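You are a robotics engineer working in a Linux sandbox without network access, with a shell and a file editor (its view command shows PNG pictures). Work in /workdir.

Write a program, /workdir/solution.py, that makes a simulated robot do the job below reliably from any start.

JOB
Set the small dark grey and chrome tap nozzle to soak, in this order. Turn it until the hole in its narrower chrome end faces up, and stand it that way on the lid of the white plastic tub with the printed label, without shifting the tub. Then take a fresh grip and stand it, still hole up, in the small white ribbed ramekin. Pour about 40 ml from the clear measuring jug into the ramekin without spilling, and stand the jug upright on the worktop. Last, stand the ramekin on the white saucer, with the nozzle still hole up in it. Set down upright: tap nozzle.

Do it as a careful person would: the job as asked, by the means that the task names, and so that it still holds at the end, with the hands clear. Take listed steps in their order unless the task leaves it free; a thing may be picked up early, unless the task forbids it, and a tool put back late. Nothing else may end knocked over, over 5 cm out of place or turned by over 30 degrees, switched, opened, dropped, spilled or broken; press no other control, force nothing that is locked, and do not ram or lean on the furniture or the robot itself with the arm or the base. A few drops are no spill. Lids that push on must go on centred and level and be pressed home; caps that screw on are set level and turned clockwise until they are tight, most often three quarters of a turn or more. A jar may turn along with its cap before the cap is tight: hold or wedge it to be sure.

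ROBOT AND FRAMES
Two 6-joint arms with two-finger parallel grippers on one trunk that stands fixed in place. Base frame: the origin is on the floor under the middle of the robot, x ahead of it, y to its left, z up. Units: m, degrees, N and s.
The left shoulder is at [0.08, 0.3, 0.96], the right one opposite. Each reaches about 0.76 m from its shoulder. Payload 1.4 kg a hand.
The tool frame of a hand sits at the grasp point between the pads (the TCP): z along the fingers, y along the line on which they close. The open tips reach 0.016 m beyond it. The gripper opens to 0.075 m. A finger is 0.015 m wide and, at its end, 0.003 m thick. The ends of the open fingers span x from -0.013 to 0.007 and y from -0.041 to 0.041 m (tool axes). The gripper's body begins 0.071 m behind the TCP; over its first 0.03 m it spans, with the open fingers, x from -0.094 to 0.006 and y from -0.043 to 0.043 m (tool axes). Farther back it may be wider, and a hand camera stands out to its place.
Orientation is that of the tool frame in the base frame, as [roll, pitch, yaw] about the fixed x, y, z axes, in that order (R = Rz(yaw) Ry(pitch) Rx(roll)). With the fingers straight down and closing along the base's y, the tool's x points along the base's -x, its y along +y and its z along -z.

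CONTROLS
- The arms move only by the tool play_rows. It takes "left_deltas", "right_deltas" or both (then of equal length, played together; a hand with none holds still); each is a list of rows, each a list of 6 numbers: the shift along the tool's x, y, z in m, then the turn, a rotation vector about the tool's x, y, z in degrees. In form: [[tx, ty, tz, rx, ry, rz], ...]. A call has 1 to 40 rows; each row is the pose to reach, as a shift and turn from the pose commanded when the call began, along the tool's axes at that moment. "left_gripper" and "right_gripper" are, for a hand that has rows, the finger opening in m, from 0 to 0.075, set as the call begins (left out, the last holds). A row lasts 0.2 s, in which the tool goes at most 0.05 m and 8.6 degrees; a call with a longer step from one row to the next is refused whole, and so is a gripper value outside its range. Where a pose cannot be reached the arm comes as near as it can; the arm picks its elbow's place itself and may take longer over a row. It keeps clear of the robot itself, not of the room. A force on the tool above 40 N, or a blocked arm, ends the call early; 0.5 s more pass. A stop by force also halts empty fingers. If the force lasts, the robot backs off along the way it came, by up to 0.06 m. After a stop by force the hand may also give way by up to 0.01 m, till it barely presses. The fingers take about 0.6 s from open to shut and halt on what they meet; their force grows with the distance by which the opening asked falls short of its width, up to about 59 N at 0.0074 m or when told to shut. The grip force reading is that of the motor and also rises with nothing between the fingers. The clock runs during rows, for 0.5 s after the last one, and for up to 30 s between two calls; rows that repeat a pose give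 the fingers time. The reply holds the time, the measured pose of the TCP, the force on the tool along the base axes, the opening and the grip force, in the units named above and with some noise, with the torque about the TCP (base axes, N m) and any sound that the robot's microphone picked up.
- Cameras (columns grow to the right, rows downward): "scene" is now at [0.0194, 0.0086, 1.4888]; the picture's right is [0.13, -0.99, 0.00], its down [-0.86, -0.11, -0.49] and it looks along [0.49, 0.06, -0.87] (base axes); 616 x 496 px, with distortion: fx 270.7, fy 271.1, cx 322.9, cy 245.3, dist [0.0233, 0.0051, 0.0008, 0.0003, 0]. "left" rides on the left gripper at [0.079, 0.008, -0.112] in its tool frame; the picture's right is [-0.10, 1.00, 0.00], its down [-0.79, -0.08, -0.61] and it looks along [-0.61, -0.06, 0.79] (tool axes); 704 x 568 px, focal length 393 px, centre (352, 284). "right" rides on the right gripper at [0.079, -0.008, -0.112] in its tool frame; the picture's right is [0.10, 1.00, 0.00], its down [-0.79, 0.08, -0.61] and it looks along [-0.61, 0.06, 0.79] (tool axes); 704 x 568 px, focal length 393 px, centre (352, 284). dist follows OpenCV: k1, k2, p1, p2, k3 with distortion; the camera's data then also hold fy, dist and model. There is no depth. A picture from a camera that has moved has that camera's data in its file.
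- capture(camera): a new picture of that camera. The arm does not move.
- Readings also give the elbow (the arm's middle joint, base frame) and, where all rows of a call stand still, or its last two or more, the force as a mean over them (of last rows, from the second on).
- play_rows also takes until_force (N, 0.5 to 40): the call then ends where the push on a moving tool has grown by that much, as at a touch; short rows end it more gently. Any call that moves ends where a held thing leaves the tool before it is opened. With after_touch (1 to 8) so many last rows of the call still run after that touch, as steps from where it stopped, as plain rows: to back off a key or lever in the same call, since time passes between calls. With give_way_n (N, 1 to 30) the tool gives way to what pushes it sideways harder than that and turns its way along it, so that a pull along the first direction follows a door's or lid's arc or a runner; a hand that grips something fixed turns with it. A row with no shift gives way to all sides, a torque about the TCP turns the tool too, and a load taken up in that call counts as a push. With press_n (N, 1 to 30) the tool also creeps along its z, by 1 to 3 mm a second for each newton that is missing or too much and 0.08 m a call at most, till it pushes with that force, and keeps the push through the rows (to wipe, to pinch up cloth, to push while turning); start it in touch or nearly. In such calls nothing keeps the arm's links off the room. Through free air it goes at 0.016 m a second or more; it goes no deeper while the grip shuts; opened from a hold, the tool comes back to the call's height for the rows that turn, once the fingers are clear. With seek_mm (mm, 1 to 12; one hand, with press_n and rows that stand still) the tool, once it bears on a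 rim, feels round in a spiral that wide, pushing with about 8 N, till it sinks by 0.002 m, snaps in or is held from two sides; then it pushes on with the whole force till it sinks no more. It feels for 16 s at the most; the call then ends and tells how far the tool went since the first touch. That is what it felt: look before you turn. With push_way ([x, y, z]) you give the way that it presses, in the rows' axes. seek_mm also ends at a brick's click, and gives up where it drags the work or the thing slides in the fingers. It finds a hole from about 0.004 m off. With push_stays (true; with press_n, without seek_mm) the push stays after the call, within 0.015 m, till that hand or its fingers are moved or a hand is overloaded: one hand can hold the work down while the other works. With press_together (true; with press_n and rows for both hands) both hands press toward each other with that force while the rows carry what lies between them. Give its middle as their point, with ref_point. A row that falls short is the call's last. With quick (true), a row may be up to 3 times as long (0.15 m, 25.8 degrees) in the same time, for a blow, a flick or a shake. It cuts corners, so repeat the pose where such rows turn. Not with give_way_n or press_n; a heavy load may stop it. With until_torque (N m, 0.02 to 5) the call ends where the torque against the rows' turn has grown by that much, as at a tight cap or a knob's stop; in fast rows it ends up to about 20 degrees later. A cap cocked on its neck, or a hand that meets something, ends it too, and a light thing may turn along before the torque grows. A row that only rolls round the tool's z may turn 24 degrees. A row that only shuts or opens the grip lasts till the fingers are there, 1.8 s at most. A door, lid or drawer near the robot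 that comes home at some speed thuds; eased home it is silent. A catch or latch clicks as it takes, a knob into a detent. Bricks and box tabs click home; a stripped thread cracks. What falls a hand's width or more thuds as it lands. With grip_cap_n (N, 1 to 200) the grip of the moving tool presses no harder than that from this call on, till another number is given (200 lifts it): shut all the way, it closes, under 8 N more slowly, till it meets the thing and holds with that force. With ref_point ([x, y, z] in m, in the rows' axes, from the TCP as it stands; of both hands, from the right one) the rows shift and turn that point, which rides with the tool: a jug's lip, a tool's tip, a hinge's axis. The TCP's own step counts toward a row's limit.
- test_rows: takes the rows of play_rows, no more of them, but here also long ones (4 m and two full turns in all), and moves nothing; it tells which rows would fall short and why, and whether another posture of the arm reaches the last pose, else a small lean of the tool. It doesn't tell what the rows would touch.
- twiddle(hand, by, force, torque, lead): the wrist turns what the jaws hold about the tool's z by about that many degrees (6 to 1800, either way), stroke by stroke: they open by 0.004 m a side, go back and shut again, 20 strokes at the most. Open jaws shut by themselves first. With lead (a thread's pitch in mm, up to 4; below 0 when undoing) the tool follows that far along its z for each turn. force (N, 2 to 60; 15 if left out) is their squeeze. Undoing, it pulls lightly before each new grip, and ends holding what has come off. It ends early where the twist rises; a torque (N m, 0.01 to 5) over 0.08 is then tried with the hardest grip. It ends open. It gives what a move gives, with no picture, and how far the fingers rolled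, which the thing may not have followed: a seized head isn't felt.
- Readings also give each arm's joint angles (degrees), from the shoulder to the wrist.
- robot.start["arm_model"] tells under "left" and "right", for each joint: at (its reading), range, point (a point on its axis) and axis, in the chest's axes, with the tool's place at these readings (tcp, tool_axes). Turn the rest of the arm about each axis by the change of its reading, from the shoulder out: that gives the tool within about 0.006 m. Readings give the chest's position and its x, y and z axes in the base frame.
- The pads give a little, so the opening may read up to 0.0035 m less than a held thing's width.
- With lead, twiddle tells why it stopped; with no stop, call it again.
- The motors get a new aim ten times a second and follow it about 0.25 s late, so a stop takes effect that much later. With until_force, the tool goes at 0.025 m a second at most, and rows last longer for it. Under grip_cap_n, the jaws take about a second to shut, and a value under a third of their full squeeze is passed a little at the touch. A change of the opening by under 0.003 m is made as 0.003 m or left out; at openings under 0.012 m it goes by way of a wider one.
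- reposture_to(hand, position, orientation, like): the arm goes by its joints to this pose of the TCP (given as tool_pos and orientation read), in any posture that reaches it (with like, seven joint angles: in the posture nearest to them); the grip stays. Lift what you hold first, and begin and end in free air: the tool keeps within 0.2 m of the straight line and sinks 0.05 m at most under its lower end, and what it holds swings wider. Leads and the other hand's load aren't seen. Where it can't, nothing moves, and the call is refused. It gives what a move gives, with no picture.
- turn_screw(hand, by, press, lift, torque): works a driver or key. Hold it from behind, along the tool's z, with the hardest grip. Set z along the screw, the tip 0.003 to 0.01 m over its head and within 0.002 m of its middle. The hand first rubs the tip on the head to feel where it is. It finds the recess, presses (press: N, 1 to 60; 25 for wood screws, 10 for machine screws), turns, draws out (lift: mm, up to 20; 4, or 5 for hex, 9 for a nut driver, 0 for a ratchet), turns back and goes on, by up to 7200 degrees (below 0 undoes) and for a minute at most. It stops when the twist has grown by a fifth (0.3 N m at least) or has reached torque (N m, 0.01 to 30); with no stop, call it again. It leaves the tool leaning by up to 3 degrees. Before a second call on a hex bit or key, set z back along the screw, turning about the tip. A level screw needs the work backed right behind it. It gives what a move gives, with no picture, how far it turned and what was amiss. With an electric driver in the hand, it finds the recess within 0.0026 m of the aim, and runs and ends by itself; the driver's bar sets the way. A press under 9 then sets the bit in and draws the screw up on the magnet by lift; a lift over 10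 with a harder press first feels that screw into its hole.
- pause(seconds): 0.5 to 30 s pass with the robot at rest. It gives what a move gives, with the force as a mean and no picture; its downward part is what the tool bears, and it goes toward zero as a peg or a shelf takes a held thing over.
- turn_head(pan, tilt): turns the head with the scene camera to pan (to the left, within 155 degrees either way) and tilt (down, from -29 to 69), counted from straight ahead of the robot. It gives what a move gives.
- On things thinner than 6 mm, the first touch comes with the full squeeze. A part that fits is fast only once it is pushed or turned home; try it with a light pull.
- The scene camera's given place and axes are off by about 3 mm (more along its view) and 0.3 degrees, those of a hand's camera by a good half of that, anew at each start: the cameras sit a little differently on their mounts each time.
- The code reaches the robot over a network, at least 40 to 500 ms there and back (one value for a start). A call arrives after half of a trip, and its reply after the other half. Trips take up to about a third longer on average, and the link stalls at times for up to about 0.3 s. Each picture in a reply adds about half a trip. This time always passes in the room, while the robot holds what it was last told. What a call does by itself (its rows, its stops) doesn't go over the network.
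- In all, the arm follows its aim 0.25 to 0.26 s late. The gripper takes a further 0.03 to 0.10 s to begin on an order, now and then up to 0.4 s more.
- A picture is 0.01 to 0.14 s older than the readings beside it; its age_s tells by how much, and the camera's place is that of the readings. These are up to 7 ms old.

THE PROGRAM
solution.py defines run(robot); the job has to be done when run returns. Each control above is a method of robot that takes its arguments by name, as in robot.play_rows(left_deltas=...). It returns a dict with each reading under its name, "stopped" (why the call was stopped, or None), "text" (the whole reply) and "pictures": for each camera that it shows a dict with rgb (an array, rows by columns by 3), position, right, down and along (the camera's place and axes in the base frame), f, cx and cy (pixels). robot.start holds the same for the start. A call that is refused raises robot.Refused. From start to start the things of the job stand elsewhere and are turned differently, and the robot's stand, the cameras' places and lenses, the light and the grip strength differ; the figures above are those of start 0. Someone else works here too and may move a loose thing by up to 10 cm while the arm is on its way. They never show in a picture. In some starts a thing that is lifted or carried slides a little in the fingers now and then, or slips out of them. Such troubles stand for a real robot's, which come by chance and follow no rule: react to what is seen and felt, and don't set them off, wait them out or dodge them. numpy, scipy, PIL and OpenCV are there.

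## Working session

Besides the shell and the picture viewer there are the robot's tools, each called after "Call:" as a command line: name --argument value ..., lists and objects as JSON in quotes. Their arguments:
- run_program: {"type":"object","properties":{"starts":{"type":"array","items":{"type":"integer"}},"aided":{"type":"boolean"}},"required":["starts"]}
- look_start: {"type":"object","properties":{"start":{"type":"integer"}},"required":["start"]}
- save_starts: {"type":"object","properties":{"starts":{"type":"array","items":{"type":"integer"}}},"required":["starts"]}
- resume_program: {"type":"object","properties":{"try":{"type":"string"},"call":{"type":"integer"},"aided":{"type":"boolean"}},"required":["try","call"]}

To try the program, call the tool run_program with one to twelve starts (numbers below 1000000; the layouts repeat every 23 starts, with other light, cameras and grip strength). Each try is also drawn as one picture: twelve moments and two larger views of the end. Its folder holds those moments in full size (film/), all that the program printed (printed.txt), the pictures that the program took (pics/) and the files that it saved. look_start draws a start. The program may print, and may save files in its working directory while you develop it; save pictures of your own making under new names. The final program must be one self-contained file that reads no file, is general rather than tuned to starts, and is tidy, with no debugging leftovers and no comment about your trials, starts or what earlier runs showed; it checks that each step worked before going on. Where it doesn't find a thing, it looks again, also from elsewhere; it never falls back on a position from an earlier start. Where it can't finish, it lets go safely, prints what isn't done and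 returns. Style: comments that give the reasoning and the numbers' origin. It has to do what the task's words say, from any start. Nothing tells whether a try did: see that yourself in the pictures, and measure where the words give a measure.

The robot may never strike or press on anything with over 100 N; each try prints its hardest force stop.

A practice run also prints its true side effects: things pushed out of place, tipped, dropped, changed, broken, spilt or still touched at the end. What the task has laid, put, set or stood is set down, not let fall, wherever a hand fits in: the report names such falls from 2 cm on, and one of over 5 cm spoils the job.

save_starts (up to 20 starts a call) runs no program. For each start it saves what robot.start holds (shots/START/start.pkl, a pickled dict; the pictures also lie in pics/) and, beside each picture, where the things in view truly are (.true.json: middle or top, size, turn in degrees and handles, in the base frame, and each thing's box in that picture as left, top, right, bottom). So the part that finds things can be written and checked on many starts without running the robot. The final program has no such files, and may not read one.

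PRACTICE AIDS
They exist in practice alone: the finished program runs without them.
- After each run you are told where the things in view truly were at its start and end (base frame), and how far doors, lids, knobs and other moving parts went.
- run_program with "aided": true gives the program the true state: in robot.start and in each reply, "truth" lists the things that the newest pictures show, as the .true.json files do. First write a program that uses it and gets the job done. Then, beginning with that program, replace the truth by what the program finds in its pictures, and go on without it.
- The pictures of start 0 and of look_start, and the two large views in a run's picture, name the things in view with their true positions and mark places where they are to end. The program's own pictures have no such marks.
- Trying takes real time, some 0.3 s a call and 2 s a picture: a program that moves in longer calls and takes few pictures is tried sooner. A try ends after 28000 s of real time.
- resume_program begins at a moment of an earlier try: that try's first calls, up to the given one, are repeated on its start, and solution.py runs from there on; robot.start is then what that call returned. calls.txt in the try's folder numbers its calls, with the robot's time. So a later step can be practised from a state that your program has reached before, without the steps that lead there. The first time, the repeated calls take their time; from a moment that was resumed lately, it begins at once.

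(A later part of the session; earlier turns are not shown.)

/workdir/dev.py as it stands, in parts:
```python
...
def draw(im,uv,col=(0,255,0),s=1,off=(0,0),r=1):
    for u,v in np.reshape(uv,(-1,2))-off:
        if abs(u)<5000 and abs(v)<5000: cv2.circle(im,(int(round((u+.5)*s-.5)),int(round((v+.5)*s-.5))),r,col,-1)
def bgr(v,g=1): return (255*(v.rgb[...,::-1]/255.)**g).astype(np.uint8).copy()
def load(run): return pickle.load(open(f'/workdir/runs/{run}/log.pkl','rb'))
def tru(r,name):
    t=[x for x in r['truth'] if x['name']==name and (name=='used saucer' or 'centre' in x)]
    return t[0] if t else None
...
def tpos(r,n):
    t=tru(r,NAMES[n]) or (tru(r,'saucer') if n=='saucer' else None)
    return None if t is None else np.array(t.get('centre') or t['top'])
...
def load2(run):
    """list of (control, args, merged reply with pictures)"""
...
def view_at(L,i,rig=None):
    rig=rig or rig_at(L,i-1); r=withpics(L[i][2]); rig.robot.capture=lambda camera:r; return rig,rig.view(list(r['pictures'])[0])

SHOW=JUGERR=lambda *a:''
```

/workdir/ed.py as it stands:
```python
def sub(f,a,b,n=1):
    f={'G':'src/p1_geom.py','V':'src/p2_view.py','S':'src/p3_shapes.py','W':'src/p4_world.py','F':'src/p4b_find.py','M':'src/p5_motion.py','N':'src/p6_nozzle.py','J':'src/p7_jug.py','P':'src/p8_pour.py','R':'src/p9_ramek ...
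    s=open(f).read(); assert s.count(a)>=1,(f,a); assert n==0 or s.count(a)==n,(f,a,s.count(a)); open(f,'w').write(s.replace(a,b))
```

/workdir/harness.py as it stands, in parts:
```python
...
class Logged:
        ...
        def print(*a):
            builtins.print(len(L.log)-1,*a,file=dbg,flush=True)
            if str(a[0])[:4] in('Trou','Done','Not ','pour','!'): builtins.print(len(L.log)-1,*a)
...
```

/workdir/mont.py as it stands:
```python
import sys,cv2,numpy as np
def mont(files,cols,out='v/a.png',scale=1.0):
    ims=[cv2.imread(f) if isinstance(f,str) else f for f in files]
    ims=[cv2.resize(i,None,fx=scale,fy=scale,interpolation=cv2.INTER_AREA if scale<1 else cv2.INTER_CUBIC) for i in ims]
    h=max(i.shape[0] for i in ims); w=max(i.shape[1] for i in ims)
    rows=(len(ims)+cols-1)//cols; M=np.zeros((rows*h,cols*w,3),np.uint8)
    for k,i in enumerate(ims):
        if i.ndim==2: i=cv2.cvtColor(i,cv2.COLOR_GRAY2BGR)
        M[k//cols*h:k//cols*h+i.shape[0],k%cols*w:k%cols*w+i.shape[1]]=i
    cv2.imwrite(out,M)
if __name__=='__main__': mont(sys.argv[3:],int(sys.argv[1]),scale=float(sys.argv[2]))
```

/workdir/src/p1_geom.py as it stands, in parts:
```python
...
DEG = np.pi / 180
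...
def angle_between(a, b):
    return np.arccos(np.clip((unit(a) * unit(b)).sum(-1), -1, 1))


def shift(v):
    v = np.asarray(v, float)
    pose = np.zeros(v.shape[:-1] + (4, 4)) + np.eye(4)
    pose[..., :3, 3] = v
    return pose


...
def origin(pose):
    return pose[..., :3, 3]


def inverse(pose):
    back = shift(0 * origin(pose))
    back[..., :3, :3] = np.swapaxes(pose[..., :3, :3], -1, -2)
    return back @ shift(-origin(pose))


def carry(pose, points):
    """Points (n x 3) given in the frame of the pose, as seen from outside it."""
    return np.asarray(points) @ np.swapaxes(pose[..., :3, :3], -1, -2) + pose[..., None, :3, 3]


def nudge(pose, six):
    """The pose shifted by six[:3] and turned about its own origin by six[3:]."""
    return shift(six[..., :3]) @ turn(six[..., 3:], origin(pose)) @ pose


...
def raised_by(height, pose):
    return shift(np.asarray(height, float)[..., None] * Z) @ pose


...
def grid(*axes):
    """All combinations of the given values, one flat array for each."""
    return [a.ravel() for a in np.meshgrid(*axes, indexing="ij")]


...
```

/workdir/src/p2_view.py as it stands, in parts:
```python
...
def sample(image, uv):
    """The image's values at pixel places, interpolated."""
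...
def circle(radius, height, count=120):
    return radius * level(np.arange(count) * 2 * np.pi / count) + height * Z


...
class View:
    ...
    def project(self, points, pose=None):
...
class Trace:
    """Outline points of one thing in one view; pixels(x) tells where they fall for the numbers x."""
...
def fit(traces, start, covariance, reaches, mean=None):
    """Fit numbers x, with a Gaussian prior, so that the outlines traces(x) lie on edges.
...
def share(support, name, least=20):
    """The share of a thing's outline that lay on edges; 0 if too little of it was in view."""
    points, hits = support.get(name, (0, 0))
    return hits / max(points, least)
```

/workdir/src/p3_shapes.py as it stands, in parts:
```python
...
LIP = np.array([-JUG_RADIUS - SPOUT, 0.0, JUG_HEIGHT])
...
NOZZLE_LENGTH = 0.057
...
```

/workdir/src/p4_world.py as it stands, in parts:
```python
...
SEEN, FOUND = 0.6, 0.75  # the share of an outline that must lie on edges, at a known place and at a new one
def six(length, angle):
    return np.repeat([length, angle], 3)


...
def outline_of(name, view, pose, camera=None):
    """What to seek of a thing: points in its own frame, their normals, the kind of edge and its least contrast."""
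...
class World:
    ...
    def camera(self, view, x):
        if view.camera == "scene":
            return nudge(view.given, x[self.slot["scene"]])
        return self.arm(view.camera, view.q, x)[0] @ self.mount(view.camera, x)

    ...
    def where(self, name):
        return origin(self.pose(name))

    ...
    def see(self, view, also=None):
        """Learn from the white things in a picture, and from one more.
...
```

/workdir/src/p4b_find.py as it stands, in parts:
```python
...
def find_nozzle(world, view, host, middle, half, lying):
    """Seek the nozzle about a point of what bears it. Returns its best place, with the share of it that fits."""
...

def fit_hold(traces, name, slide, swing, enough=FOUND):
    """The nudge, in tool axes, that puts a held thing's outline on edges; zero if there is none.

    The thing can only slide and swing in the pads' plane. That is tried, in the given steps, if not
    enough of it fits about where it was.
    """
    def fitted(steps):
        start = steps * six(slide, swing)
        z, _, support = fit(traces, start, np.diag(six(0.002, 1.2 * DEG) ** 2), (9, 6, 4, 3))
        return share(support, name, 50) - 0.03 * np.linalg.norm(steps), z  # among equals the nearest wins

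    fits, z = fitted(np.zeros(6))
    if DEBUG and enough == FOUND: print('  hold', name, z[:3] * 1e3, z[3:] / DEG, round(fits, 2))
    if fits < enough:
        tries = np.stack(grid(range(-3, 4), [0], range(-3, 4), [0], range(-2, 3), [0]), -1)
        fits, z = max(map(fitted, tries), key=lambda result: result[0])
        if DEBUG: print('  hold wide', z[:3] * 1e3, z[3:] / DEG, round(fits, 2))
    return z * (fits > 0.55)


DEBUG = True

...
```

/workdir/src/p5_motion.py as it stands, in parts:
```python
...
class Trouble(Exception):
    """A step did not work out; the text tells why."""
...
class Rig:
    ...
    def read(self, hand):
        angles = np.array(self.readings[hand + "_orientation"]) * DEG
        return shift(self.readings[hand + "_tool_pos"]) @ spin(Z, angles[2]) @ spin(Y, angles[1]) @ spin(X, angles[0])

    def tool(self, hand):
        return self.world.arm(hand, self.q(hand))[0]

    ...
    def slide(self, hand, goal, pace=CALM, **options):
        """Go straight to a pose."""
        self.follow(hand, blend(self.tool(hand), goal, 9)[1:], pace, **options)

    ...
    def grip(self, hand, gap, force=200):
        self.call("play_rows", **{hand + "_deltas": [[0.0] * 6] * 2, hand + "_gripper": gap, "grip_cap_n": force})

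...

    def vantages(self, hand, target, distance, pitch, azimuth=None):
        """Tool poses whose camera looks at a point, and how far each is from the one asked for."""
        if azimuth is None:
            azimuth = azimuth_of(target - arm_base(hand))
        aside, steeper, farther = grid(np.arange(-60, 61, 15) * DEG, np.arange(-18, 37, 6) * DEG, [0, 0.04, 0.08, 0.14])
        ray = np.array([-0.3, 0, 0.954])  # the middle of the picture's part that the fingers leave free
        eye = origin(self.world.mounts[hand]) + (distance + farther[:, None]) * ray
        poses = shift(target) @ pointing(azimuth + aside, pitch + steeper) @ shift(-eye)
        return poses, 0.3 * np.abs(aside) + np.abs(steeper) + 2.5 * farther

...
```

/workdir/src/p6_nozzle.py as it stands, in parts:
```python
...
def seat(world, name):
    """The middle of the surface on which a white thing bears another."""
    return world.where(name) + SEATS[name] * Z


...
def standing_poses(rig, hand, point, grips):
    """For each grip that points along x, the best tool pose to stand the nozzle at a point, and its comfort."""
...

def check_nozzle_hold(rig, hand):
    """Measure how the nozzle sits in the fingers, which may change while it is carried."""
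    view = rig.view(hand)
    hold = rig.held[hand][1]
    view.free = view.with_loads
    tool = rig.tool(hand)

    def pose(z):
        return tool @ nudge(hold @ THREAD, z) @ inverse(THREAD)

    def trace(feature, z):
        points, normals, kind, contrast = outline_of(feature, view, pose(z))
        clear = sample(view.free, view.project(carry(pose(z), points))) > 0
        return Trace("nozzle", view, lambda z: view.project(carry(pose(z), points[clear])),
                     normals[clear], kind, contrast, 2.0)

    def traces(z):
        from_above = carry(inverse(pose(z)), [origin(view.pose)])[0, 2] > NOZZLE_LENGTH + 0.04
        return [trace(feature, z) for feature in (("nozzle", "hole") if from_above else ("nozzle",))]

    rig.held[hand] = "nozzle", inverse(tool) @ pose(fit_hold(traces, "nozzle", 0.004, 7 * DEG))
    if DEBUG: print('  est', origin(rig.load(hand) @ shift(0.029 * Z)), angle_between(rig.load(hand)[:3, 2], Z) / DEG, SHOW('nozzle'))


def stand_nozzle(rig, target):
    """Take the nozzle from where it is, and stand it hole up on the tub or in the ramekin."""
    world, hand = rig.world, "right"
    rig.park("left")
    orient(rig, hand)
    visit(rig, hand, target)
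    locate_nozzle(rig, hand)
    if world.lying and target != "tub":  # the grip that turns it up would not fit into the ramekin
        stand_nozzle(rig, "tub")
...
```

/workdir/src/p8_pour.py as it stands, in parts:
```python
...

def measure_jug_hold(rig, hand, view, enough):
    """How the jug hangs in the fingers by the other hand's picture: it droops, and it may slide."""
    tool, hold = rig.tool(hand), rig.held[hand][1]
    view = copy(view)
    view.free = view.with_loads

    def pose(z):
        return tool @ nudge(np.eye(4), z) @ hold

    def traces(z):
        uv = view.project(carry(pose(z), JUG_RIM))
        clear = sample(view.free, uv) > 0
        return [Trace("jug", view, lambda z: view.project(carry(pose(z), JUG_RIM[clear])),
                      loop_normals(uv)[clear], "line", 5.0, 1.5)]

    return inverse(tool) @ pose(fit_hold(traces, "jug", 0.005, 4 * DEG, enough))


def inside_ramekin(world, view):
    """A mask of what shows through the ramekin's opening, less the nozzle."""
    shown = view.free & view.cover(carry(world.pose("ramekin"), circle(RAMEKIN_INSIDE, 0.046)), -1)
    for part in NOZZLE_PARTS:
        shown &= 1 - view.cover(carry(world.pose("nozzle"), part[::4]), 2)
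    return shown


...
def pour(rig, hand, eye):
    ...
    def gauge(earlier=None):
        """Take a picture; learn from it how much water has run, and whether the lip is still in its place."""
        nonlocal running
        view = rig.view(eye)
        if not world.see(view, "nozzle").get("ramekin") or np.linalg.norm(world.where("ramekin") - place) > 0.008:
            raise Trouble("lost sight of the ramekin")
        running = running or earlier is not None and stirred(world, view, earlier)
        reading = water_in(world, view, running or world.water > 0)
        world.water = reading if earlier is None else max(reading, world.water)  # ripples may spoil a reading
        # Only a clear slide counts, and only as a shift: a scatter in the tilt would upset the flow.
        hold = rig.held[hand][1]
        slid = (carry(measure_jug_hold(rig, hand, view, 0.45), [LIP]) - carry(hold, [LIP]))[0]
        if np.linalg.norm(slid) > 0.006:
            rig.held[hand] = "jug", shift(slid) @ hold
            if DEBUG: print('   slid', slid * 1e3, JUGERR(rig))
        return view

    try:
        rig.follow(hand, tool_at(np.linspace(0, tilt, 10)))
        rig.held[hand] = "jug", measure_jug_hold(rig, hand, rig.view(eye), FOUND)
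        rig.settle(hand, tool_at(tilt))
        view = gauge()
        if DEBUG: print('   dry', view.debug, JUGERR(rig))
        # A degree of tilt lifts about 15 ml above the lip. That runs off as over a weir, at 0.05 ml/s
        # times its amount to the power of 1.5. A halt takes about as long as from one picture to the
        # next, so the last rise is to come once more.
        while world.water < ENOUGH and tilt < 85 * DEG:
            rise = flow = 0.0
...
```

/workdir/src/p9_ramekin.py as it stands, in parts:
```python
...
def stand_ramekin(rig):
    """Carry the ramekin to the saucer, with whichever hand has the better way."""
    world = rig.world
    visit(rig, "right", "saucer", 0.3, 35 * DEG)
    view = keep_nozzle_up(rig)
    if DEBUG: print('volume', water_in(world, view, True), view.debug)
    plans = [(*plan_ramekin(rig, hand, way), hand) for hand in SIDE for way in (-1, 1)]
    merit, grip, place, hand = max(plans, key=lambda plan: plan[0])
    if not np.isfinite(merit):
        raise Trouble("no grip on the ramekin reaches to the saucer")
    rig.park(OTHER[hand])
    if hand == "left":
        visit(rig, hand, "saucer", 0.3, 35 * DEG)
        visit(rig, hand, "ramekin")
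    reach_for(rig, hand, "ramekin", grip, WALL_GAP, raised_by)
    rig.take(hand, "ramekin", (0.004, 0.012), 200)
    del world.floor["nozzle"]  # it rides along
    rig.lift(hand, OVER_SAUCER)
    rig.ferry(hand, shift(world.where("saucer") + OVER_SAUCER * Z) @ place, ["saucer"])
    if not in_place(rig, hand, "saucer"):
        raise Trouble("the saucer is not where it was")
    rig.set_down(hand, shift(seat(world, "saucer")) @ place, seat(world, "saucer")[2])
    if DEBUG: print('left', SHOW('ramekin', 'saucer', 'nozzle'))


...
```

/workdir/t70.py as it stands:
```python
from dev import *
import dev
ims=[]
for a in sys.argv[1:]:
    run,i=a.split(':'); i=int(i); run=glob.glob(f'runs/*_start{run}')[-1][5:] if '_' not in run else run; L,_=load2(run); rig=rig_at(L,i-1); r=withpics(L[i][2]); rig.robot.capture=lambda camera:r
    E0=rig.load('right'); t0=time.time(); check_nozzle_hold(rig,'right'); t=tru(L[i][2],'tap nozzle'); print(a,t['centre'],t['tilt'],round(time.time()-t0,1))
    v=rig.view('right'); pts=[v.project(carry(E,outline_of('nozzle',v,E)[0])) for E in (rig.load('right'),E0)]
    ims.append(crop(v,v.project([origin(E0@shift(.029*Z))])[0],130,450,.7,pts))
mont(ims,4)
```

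```bash
cd /workdir && python3 t70.py 109:30 113:30 113:61 115:47
```

```text
  hold nozzle [-1.6923 -0.2623 -0.4643] [-0.1154  3.1095 -0.3379] 0.73
  hold wide [-0.7075 -0.1443 -2.7624] [-0.0302  4.8939 -0.0832] 0.83
  est [ 0.528  -0.1298  1.0241] 4.130691866820216 
109:30 [0.536, -0.138, 1.017] 4 7.2
  hold nozzle [ 0.9195 -0.8633 -0.7907] [-0.3276  0.2225 -1.2485] 0.66
  hold wide [ 1.9814 -0.6581 -3.3368] [-0.6782 -0.5759 -2.5275] 0.69
  est [ 0.3813 -0.1831  1.0275] 2.9678247421565533 
113:30 [0.383, -0.182, 1.025] 9 7.1
  hold nozzle [-1.0126  1.4149  1.9887] [0.2641 0.5632 0.7474] 0.54
  hold wide [ 3.4924 -0.0973  0.0488] [-0.1949 -1.9601 -0.5365] 0.89
  est [ 0.3807 -0.1788  1.0271] 2.5166802437813254 
113:61 [0.381, -0.181, 1.025] 3 7.3
  hold nozzle [ 1.2234 -0.7348  0.4436] [-0.0905  0.6386 -0.1776] 0.44
  hold wide [-0.3443 -0.3632  7.5173] [ 0.4059 20.2549  0.4984] 0.7
  est [ 0.4939 -0.0935  1.0212] 19.597907439340105 
115:47 [0.495, -0.095, 1.017] 20 7.3
```

View /workdir/v/a.png

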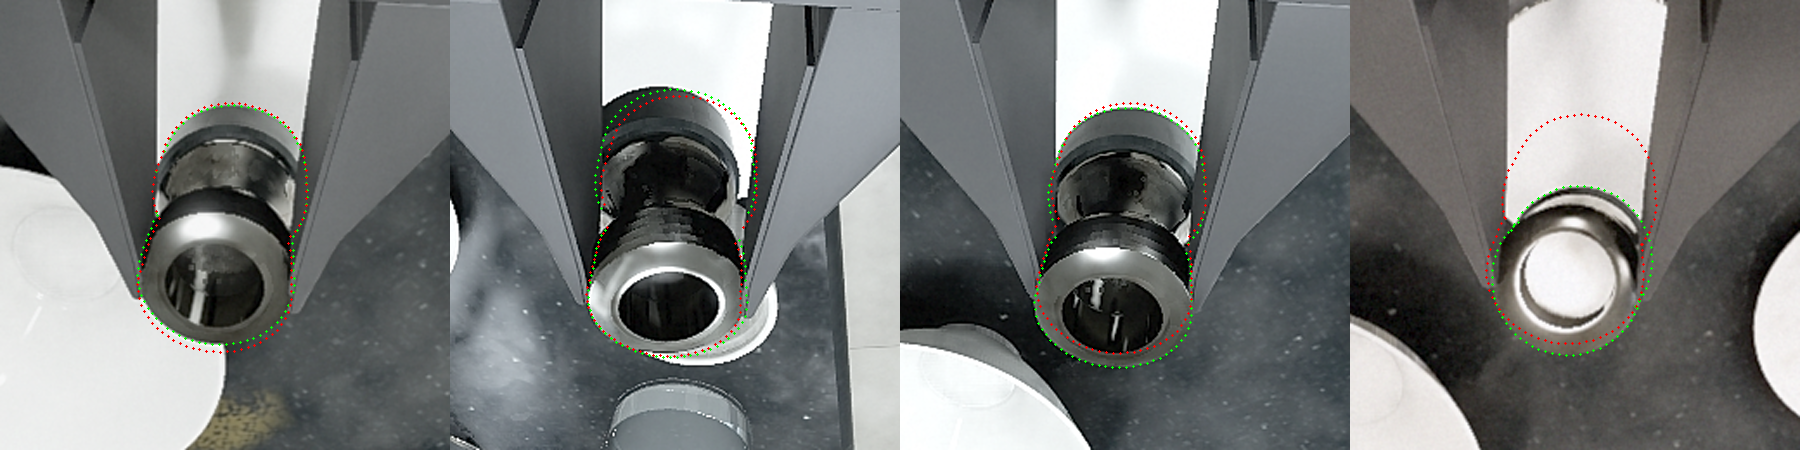

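```bash
cd /workdir && cat > x.py <<'EOF'
from ed import sub
sub('N','def standing_poses(rig, hand, point, grips):','def standing_poses(rig, hand, point, grips, leans=(0, 3, 6)):')
sub('N','np.array([0, 3, 6]) * DEG)\n    feet = raised_by(0.018 * np.sin(leans),','np.array(leans) * DEG)\n    feet = raised_by(0.018 * np.sin(np.abs(leans)),')
sub('N','comfort - 0.1 * aside - 3 * leans, -1)','comfort - 0.1 * aside - 3 * np.abs(leans), -1)')
sub('N','seat(world, target), grip[None])[0][0]','seat(world, target), grip[None], range(-15, 16, 3))[0][0]')
sub('J','CARRIED = 0.02  # how high a full vessel is carried: it would land upright if it slipped','CARRIED = 0.03  # low enough to land upright after a slip, high enough not to drag after a slide')
sub('M','''        if above > 0.012:''','''        if above > (0.025 if name == "jug" else 0.012):  # only the jug's handle is long enough to slide that far''')
EOF
python3 x.py; cat > t71.py <<'EOF'
from dev import *
import dev
ims=[]
for d in sorted(glob.glob('runs/023*')):
    L,_=load2(d[5:]); I=[i for i,l in enumerate(L) if l[0]=='capture' and l[1]['camera']!='scene' and any(v[0]=='ramekin' for v in pickle.loads(l[2]['state'])['held'].values())]
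    if not I: continue
    i=I[0]; rig,v=view_at(L,i); W=rig.world; h=v.camera; s=W.see(v); E=rig.load(h)
    t=tru(L[i][2],'ramekin'); end=tpos(L[-1][2],'ramekin'); j=[int(l.split()[0]) for l in open(d+'/dbg.txt') if 'left ramekin' in l][0]
    print(d[-3:],h,s,'held true-est',((t['centre']-origin(E@shift(.023*Z)))*1e3).round(),t['tilt'],'saucer',((tpos(L[0][2],'saucer')-W.where('saucer'))*1e3).round()[:2],'end',((tpos(L[j][2],'ramekin')-tpos(L[0][2],'saucer'))*1e3).round(),tru(L[j][2],'ramekin')['tilt'])
    im=bgr(v,.9); draw(im,v.project(carry(E,np.vstack([circle(.0452,.0445,60),circle(.0429,.001,40)])))); draw(im,v.project(carry(W.pose('saucer'),circle(.075,.019,60))),(0,0,255)); ims.append(im[::-1,::-1][100:].copy())
mont(ims[:6],3,scale=.85)
EOF
python3 t71.py
```

```text
106 right {'saucer': True} held true-est [-2.  2. -1.] 2 saucer [-1. -1.] end [ 1.  2. 23.] 0
107 right {'saucer': True} held true-est [ 5.  5. -4.] 4 saucer [3. 1.] end [ 3.  3. 26.] 4
109 right {'saucer': True} held true-est [ 1. -0. -0.] 1 saucer [ 2. -2.] end [ 0.  1. 23.] 0
110 right {'saucer': True} held true-est [-1. -1. -2.] 2 saucer [-2. -1.] end [ 2. -1. 23.] 0
111 right {'saucer': True} held true-est [ 0.  1. -2.] 4 saucer [ 2. -3.] end [-3.  4. 26.] 4
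112 right {'saucer': True} held true-est [ 7.  2. -2.] 2 saucer [4. 1.] end [-1. -2. 23.] 0
113 right {'saucer': True} held true-est [-1. -2. -0.] 1 saucer [-2. -1.] end [ 1.  0. 23.] 0
114 right {'saucer': True} held true-est [ 1.  6. -4.] 6 saucer [-4.  2.] end [ 3.  2. 25.] 3
115 right {'saucer': True} held true-est [-2.  6.  1.] 1 saucer [-3.  1.] end [ 1.  2. 25.] 3
116 right {'saucer': True} held true-est [ 7.  2. -3.] 5 saucer [ 6. -0.] end [ 2.  1. 25.] 3
```

View /workdir/v/a.png

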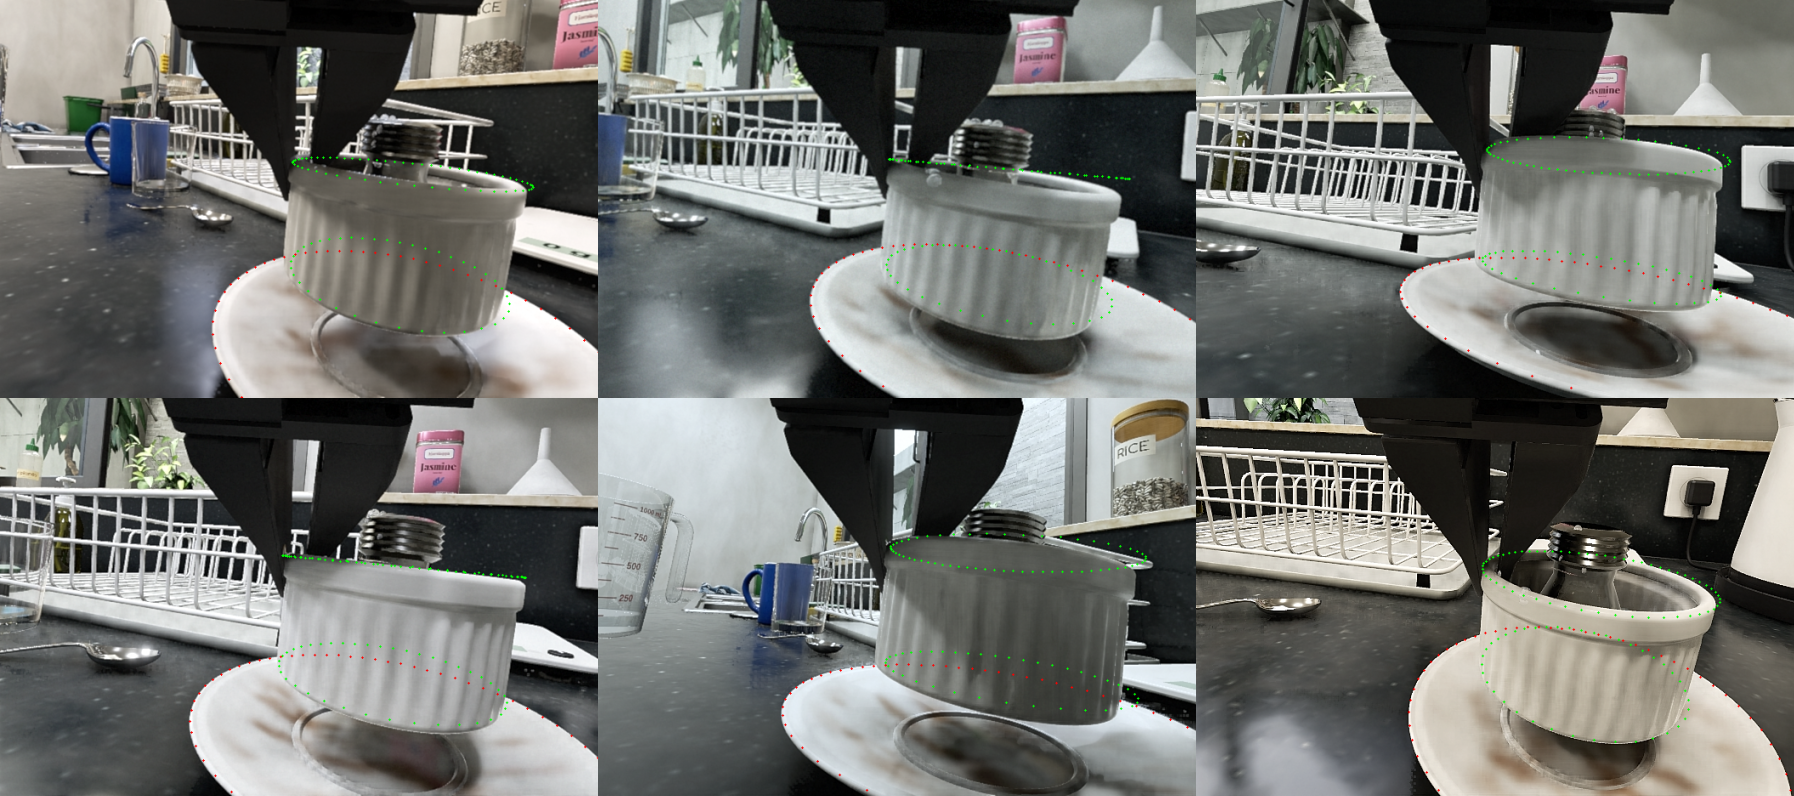

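```bash
cd /workdir && cat > x.py <<'EOF'
from ed import sub
s=open('src/p4b_find.py').read()
a=s.index('def fit_hold'); b=s.index("DEBUG = True")
s=s[:a]+'''# For each load: the point that it swings about, how far (in m and radians) it lies off by the mere
# give of the pads, and the steps in which larger slides and swings are sought.
PLAY = {"nozzle": (0.047 * Z, six(0.002, 1.2 * DEG), six(0.004, 7 * DEG)),
        "ramekin": (None, six(0.002, 3 * DEG), six(0.004, 5 * DEG)),
        "jug": (None, six(0.002, 1.2 * DEG), six(0.005, 4 * DEG))}


def fit_hold(view, tool, name, hold, enough=FOUND):
    """How a load really sits in the tool frame, by a picture; as `hold` says if that shows nothing better.

    The load can only slide and swing in the pads' plane. That is tried if not enough of it fits about where it was.
    """
    view = copy(view)
    view.free = view.with_loads
    pivot, give, steps = PLAY[name]
    pivot = shift(np.zeros(3) if pivot is None else carry(hold, [pivot])[0])

    def moved(z):
        return nudge(pivot, z) @ inverse(pivot) @ hold

    def trace(feature, z):
        points, normals, kind, contrast = outline_of(feature, view, tool @ moved(z))
        clear = sample(view.free, view.project(carry(tool @ moved(z), points))) > 0
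        return Trace(name, view, lambda z: view.project(carry(tool @ moved(z), points[clear])), normals[clear],
                     "either" if kind == "light" else kind, contrast, 1.5 if name == "jug" else 2.0)

    def traces(z):
        hole = name == "nozzle" and origin(inverse(tool @ moved(z)) @ view.pose)[2] > NOZZLE_LENGTH + 0.04
        return [trace(feature, z) for feature in [name] + ["hole"] * hole]

    def fitted(counts):
        z, _, support = fit(traces, counts * steps, np.diag(give ** 2), (14, 9, 6, 4, 3)[name != "ramekin":])
        return share(support, name, 50) - 0.03 * np.linalg.norm(counts), z  # among equals the nearest wins

    fits, z = fitted(np.zeros(6))
    if DEBUG and enough > .5: print('  hold', name, z[:3] * 1e3, z[3:] / DEG, round(fits, 2))
    if fits < enough:
        tries = np.stack(grid(range(-3, 4), [0], range(-3, 4), [0], range(-2, 3), [0]), -1)
        fits, z = max(map(fitted, tries), key=lambda result: result[0])
        if DEBUG: print('  hold wide', z[:3] * 1e3, z[3:] / DEG, round(fits, 2))
    return moved(z * (fits > 0.55))


'''+s[b:]
s=s.replace('["hole"] * hole','["hole"] * bool(hole)')
open('src/p4b_find.py','w').write(s)
s=open('src/p6_nozzle.py').read()
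a=s.index('def check_nozzle_hold'); b=s.index("def stand_nozzle")
s=s[:a]+s[b:]
open('src/p6_nozzle.py','w').write(s)
sub('N','''        check_nozzle_hold(rig, hand)
''','''        rig.check_hold(hand, rig.view(hand))
        if DEBUG: print('  est', origin(rig.load(hand) @ shift(0.029 * Z)), angle_between(rig.load(hand)[:3, 2], Z) / DEG, SHOW('nozzle'))
''')
sub('M','''    def vantages(self''','''    def check_hold(self, hand, view, point=None, least=0.0, enough=FOUND):
        """Measure how a load sits in the fingers by now: it droops, and it may slide.

        Given a point of the load, only that point's shift counts, and only if it exceeds `least`.
        """
        name, hold = self.held[hand]
        found = fit_hold(view, self.tool(hand), name, hold, enough)
        if point is not None:
            off = (carry(found, [point]) - carry(hold, [point]))[0]
            found = shift(off * (np.linalg.norm(off) > least)) @ hold
            if DEBUG and np.linalg.norm(off) > least: print('   slid', off * 1e3)
        self.held[hand] = name, found

    def vantages(self''')
s=open('src/p8_pour.py').read()
a=s.index('def measure_jug_hold'); b=s.index("def inside_ramekin")
s=s[:a]+s[b:]
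a=s.index('        # Only a clear slide counts'); b=s.index("        return view\n\n    try:")
s=s[:a]+'''        # Only a clear slide counts, and only as a shift: a scatter in the tilt would upset the flow.
        rig.check_hold(hand, view, LIP, least=0.006, enough=0.45)
'''+s[b:]
s=s.replace('rig.held[hand] = "jug", measure_jug_hold(rig, hand, rig.view(eye), FOUND)','rig.check_hold(hand, rig.view(eye))')
open('src/p8_pour.py','w').write(s)
sub('R','''        raise Trouble("the saucer is not where it was")
''','''        raise Trouble("the saucer is not where it was")
    rig.check_hold(hand, rig.view(hand), np.zeros(3), enough=SEEN)  # the well is only 2 mm wider than the foot
''')
EOF
python3 x.py; cat > t71.py <<'EOF'
from dev import *
import dev
ims=[]
for d in sorted(glob.glob('runs/023*'))+sorted(glob.glob('runs/019*')):
    L,_=load2(d[5:]); I=[i for i,l in enumerate(L) if l[0]=='capture' and l[1]['camera']!='scene' and any(v[0]=='ramekin' for v in pickle.loads(l[2]['state'])['held'].values())]
    if not I: continue
    i=I[0]; rig,v=view_at(L,i); W=rig.world; h=v.camera; s=W.see(v); E0=rig.load(h); v.pose=W.camera(v,W.x); rig.check_hold(h,v,enough=SEEN); E=rig.load(h)
    t=tru(L[i][2],'ramekin'); end=tpos(L[-1][2],'ramekin'); j=[int(l.split()[0]) for l in open(d+'/dbg.txt') if 'left ramekin' in l][0]
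    so=(tpos(L[0][2],'saucer')-W.where('saucer'))*[1,1,0]
    print(d[-3:],'err before',((t['centre']-origin(E0@shift(.023*Z))-so)*1e3).round(),'after',((t['centre']-origin(E@shift(.023*Z))-so)*1e3).round(),t['tilt'],round(angle_between(E[:3,2],Z)/DEG),'foot shift',((origin(E)-origin(E0))*1e3).round(),'end',((tpos(L[j][2],'ramekin')-tpos(L[0][2],'saucer'))*1e3).round(),tru(L[j][2],'ramekin')['tilt'])
    im=bgr(v,.9); draw(im,v.project(carry(E,np.vstack([circle(.0452,.0445,60),circle(.0429,.001,40)])))); draw(im,v.project(carry(W.pose('saucer'),circle(.075,.019,60))),(0,0,255)); ims.append(im[::-1,::-1][100:].copy())
mont(ims[:6],3,scale=.85)
EOF
python3 t71.py; sed -i "s/check_nozzle_hold(rig,'right')/rig.check_hold('right',rig.view('right'))/" t70.py; python3 t70.py 109:30 115:47
```

```text
  hold ramekin [-0.0161  2.2097 -0.3706] [-0.6012 -1.4495  0.7592] 0.76
106 err before [-2.  3. -1.] after [-0.  1. -0.] 2 2 foot shift [-2.  3. -0.] end [ 1.  2. 23.] 0
  hold ramekin [2.8468 0.7438 1.1534] [-1.1373  4.4869  2.6549] 0.51
  hold wide [2.4874 1.1336 0.8088] [-3.912  -5.7041 -0.6625] 0.84
107 err before [ 3.  3. -4.] after [1. 0. 0.] 4 5 foot shift [ 4.  5. -3.] end [ 3.  3. 26.] 4
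  hold ramekin [ 0.1585  4.0342 -1.3329] [ 1.2743 -1.3898  2.1561] 0.83
109 err before [-2.  2. -0.] after [ 2. -1.  0.] 1 1 foot shift [-3.  4. -0.] end [ 0.  1. 23.] 0
  hold ramekin [0.3461 0.4364 0.0086] [-0.9026  0.4483  1.2604] 0.73
110 err before [ 1. -0. -2.] after [ 2. -1. -0.] 2 2 foot shift [-1.  1. -1.] end [ 2. -1. 23.] 0
  hold ramekin [-0.4305  2.5923 -2.2887] [ 1.9047 -4.2476  3.2869] 0.7
111 err before [-2.  4. -2.] after [ 3.  4. -2.] 4 5 foot shift [-4.  1.  0.] end [-3.  4. 26.] 4
  hold ramekin [0.3707 0.3129 0.9692] [-1.3304 -1.5553 -0.3266] 0.81
112 err before [ 2.  1. -2.] after [ 0. -0. -0.] 2 2 foot shift [ 2.  1. -1.] end [-1. -2. 23.] 0
  hold ramekin [ 0.1893 -0.2918  0.4581] [-0.5926 -0.8925  0.2271] 0.83
113 err before [ 1. -1. -0.] after [ 1. -0. -0.] 1 1 foot shift [ 1. -0.  0.] end [ 1.  0. 23.] 0
  hold ramekin [ 2.037   3.2811 -0.2764] [ 4.7791 -3.8728 -2.1237] 0.32
  hold wide [ 1.0186 -0.0409  2.8863] [-2.3803 -7.6627  1.0045] 0.79
114 err before [ 5.  4. -4.] after [1. 1. 0.] 6 8 foot shift [ 6.  6. -4.] end [ 3.  2. 25.] 3
  hold ramekin [-0.9351  1.7881 -1.8887] [ 2.1103 -3.5461 -0.4395] 0.77
115 err before [1. 5. 1.] after [ 3.  5. -2.] 1 3 foot shift [-0.  1.  3.] end [ 1.  2. 25.] 3
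  hold ramekin [-0.0602  1.172  -1.6022] [-0.5096 -2.9795  4.0363] 0.55
  hold wide [-0.5359  1.4302 -2.8534] [-2.847  -7.7642  2.239 ] 0.74
116 err before [ 2.  2. -3.] after [ 2. -1. -3.] 5 8 foot shift [ 2.  5. -0.] end [ 2.  1. 25.] 3
  hold ramekin [ 0.9814  0.594  -0.1477] [-0.1352 -0.3971  1.5282] 0.8
100 err before [-3.  0.  0.] after [-1.  0.  2.] 0 1 foot shift [-2.  1. -1.] end [-3.  0. 23.] 0
  hold ramekin [ 0.3724  0.5357 -0.079 ] [-0.0651 -1.5896  0.7321] 0.77
101 err before [0. 1. 0.] after [-0. -0.  1.] 1 1 foot shift [ 1.  1. -1.] end [ 1.  0. 23.] 0
  hold ramekin [ 0.2606  1.0812 -0.3009] [-1.274  -2.7201  2.7745] 0.84
102 err before [-1.  2. -2.] after [0. 0. 0.] 4 4 foot shift [-1.  3. -2.] end [-2.  0. 23.] 0
  hold ramekin [ 1.1897  2.9538 -2.48  ] [ 2.9189 -0.9326  3.7623] 0.74
103 err before [-1.  0. -1.] after [ 5.  0. -1.] 2 2 foot shift [-6.  1. -1.] end [-1.  1. 23.] 0
  hold ramekin [ 1.204  -0.7362  0.0633] [-1.2458 -3.1163  3.2997] 0.78
104 err before [ 0. -0. -3.] after [ 0. -1.  0.] 5 5 foot shift [-0.  2. -3.] end [-1.  2. 23.] 0
  hold ramekin [ 0.3592  3.8657 -1.0105] [ 1.0417 -1.2636  2.6594] 0.78
105 err before [-1.  1. -2.] after [ 3. -1. -1.] 2 2 foot shift [-4.  4. -1.] end [-3.  3. 26.] 3
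  hold nozzle [-1.6923 -0.2623 -0.4643] [-0.1154  3.1095 -0.3379] 0.73
  hold wide [-0.7075 -0.1443 -2.7624] [-0.0302  4.8939 -0.0832] 0.83
109:30 [0.536, -0.138, 1.017] 4 7.2
  hold nozzle [ 1.2234 -0.7348  0.4436] [-0.0905  0.6386 -0.1776] 0.44
  hold wide [-0.3443 -0.3632  7.5173] [ 0.4059 20.2549  0.4984] 0.7
115:47 [0.495, -0.095, 1.017] 20 6.7
```

```bash
cd /workdir && cat > t72.py <<'EOF'
from dev import *
import dev
dev.DEBUG=0
for d in sorted(glob.glob('runs/023*'))+sorted(glob.glob('runs/019*')):
    L,_=load2(d[5:]); I=[int(l.split()[0]) for l in open(d+'/dbg.txt') if ' nozzle ramekin' in l][:5]; out=[]
    for i in I:
        rig,v=view_at(L,i); W=rig.world; W.see(v); mid=seat(W,'ramekin'); t=tru(L[i][2],'tap nozzle'); r=tru(L[i][2],'ramekin')
        f,p=find_nozzle(W,v,'ramekin',mid,.021,False); g,_=find_nozzle(W,v,'ramekin',mid,.021,True)
        out.append(f"{i}:{f:.2f}/{g:.2f}"+(str((((p-mid)-(np.array(t['centre'])-r['centre']))[:2]*1e3).round().astype(int)) if p is not None and t and r else ''))
    print(d[-3:],'  '.join(out),flush=True)
EOF
python3 t72.py
```

```text
106 74:0.79/0.47[0 0]  77:0.79/0.46[0 0]  205:0.79/0.65[0 0]  227:0.80/0.53[-2 -1]
107 69:0.86/0.59[0 0]  72:0.90/0.57[0 0]  191:0.88/0.66[0 0]  224:0.70/0.58[ 1 -1]
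108 70:0.92/0.55[ 0 -1]  73:0.87/0.54[ 0 -1]  81:0.84/0.61[ 0 -1]  86:0.77/0.56[0 0]  91:0.92/0.48[0 0]
109 70:0.86/0.56[0 0]  73:0.86/0.63[0 0]  207:0.74/0.70[0 0]  238:0.64/0.50[-2 -1]  241:0.62/0.60[1 0]
110 74:0.92/0.53[-1  0]  77:0.86/0.49[-1  0]  172:0.90/0.55[0 0]  196:0.76/0.52[0 0]
111 69:0.92/0.55[ 0 -1]  72:0.90/0.60[ 0 -1]  208:0.82/0.60[ 0 -1]  218:0.90/0.67[0 0]  247:0.65/0.68[6 1]
112 71:0.85/0.58[0 0]  74:0.83/0.64[0 0]  201:0.90/0.56[ 0 -1]  234:0.80/0.57[-1 -1]
113 101:0.91/0.68[0 0]  104:0.91/0.63[0 0]  200:0.90/0.65[0 0]  228:0.70/0.63[-1  0]
114 70:0.89/0.55[0 0]  73:0.88/0.59[0 0]  194:0.92/0.56[0 0]  219:0.69/0.62[2 0]  222:0.83/0.61[2 0]
115 88:0.85/0.66[0 0]  91:0.81/0.55[0 0]  220:0.88/0.57[0 0]  244:0.73/0.57[1 0]
116 70:0.84/0.57[0 0]  73:0.84/0.56[0 0]  198:0.79/0.57[0 0]  231:0.69/0.61[0 0]
117 67:0.40/0.41[ 3 87]  70:0.35/0.48[15 58]  146:0.37/0.39[30 63]  149:0.33/0.33[29 66]  225:0.37/0.46[29 70]
100 99:0.87/0.60[0 0]  102:0.83/0.69[0 0]  192:0.78/0.61[0 0]  216:0.81/0.60[-1 -1]
101 70:0.89/0.55[0 0]  73:0.88/0.63[-1  0]  183:0.82/0.59[-1  0]  214:0.63/0.53[-2 -1]
102 67:0.90/0.60[0 0]  70:0.88/0.53[-1  0]  188:0.93/0.61[-1  0]  212:0.77/0.53[ 0 -1]
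103 69:0.77/0.64[0 0]  72:0.83/0.64[0 0]  184:0.77/0.65[0 0]  210:0.73/0.51[0 0]
104 71:0.89/0.55[-1 -1]  74:0.90/0.57[-1 -1]  187:0.93/0.62[ 0 -1]  211:0.88/0.50[-2  0]
105 70:0.83/0.54[-1  0]  73:0.87/0.48[0 0]  162:0.87/0.58[0 0]
```

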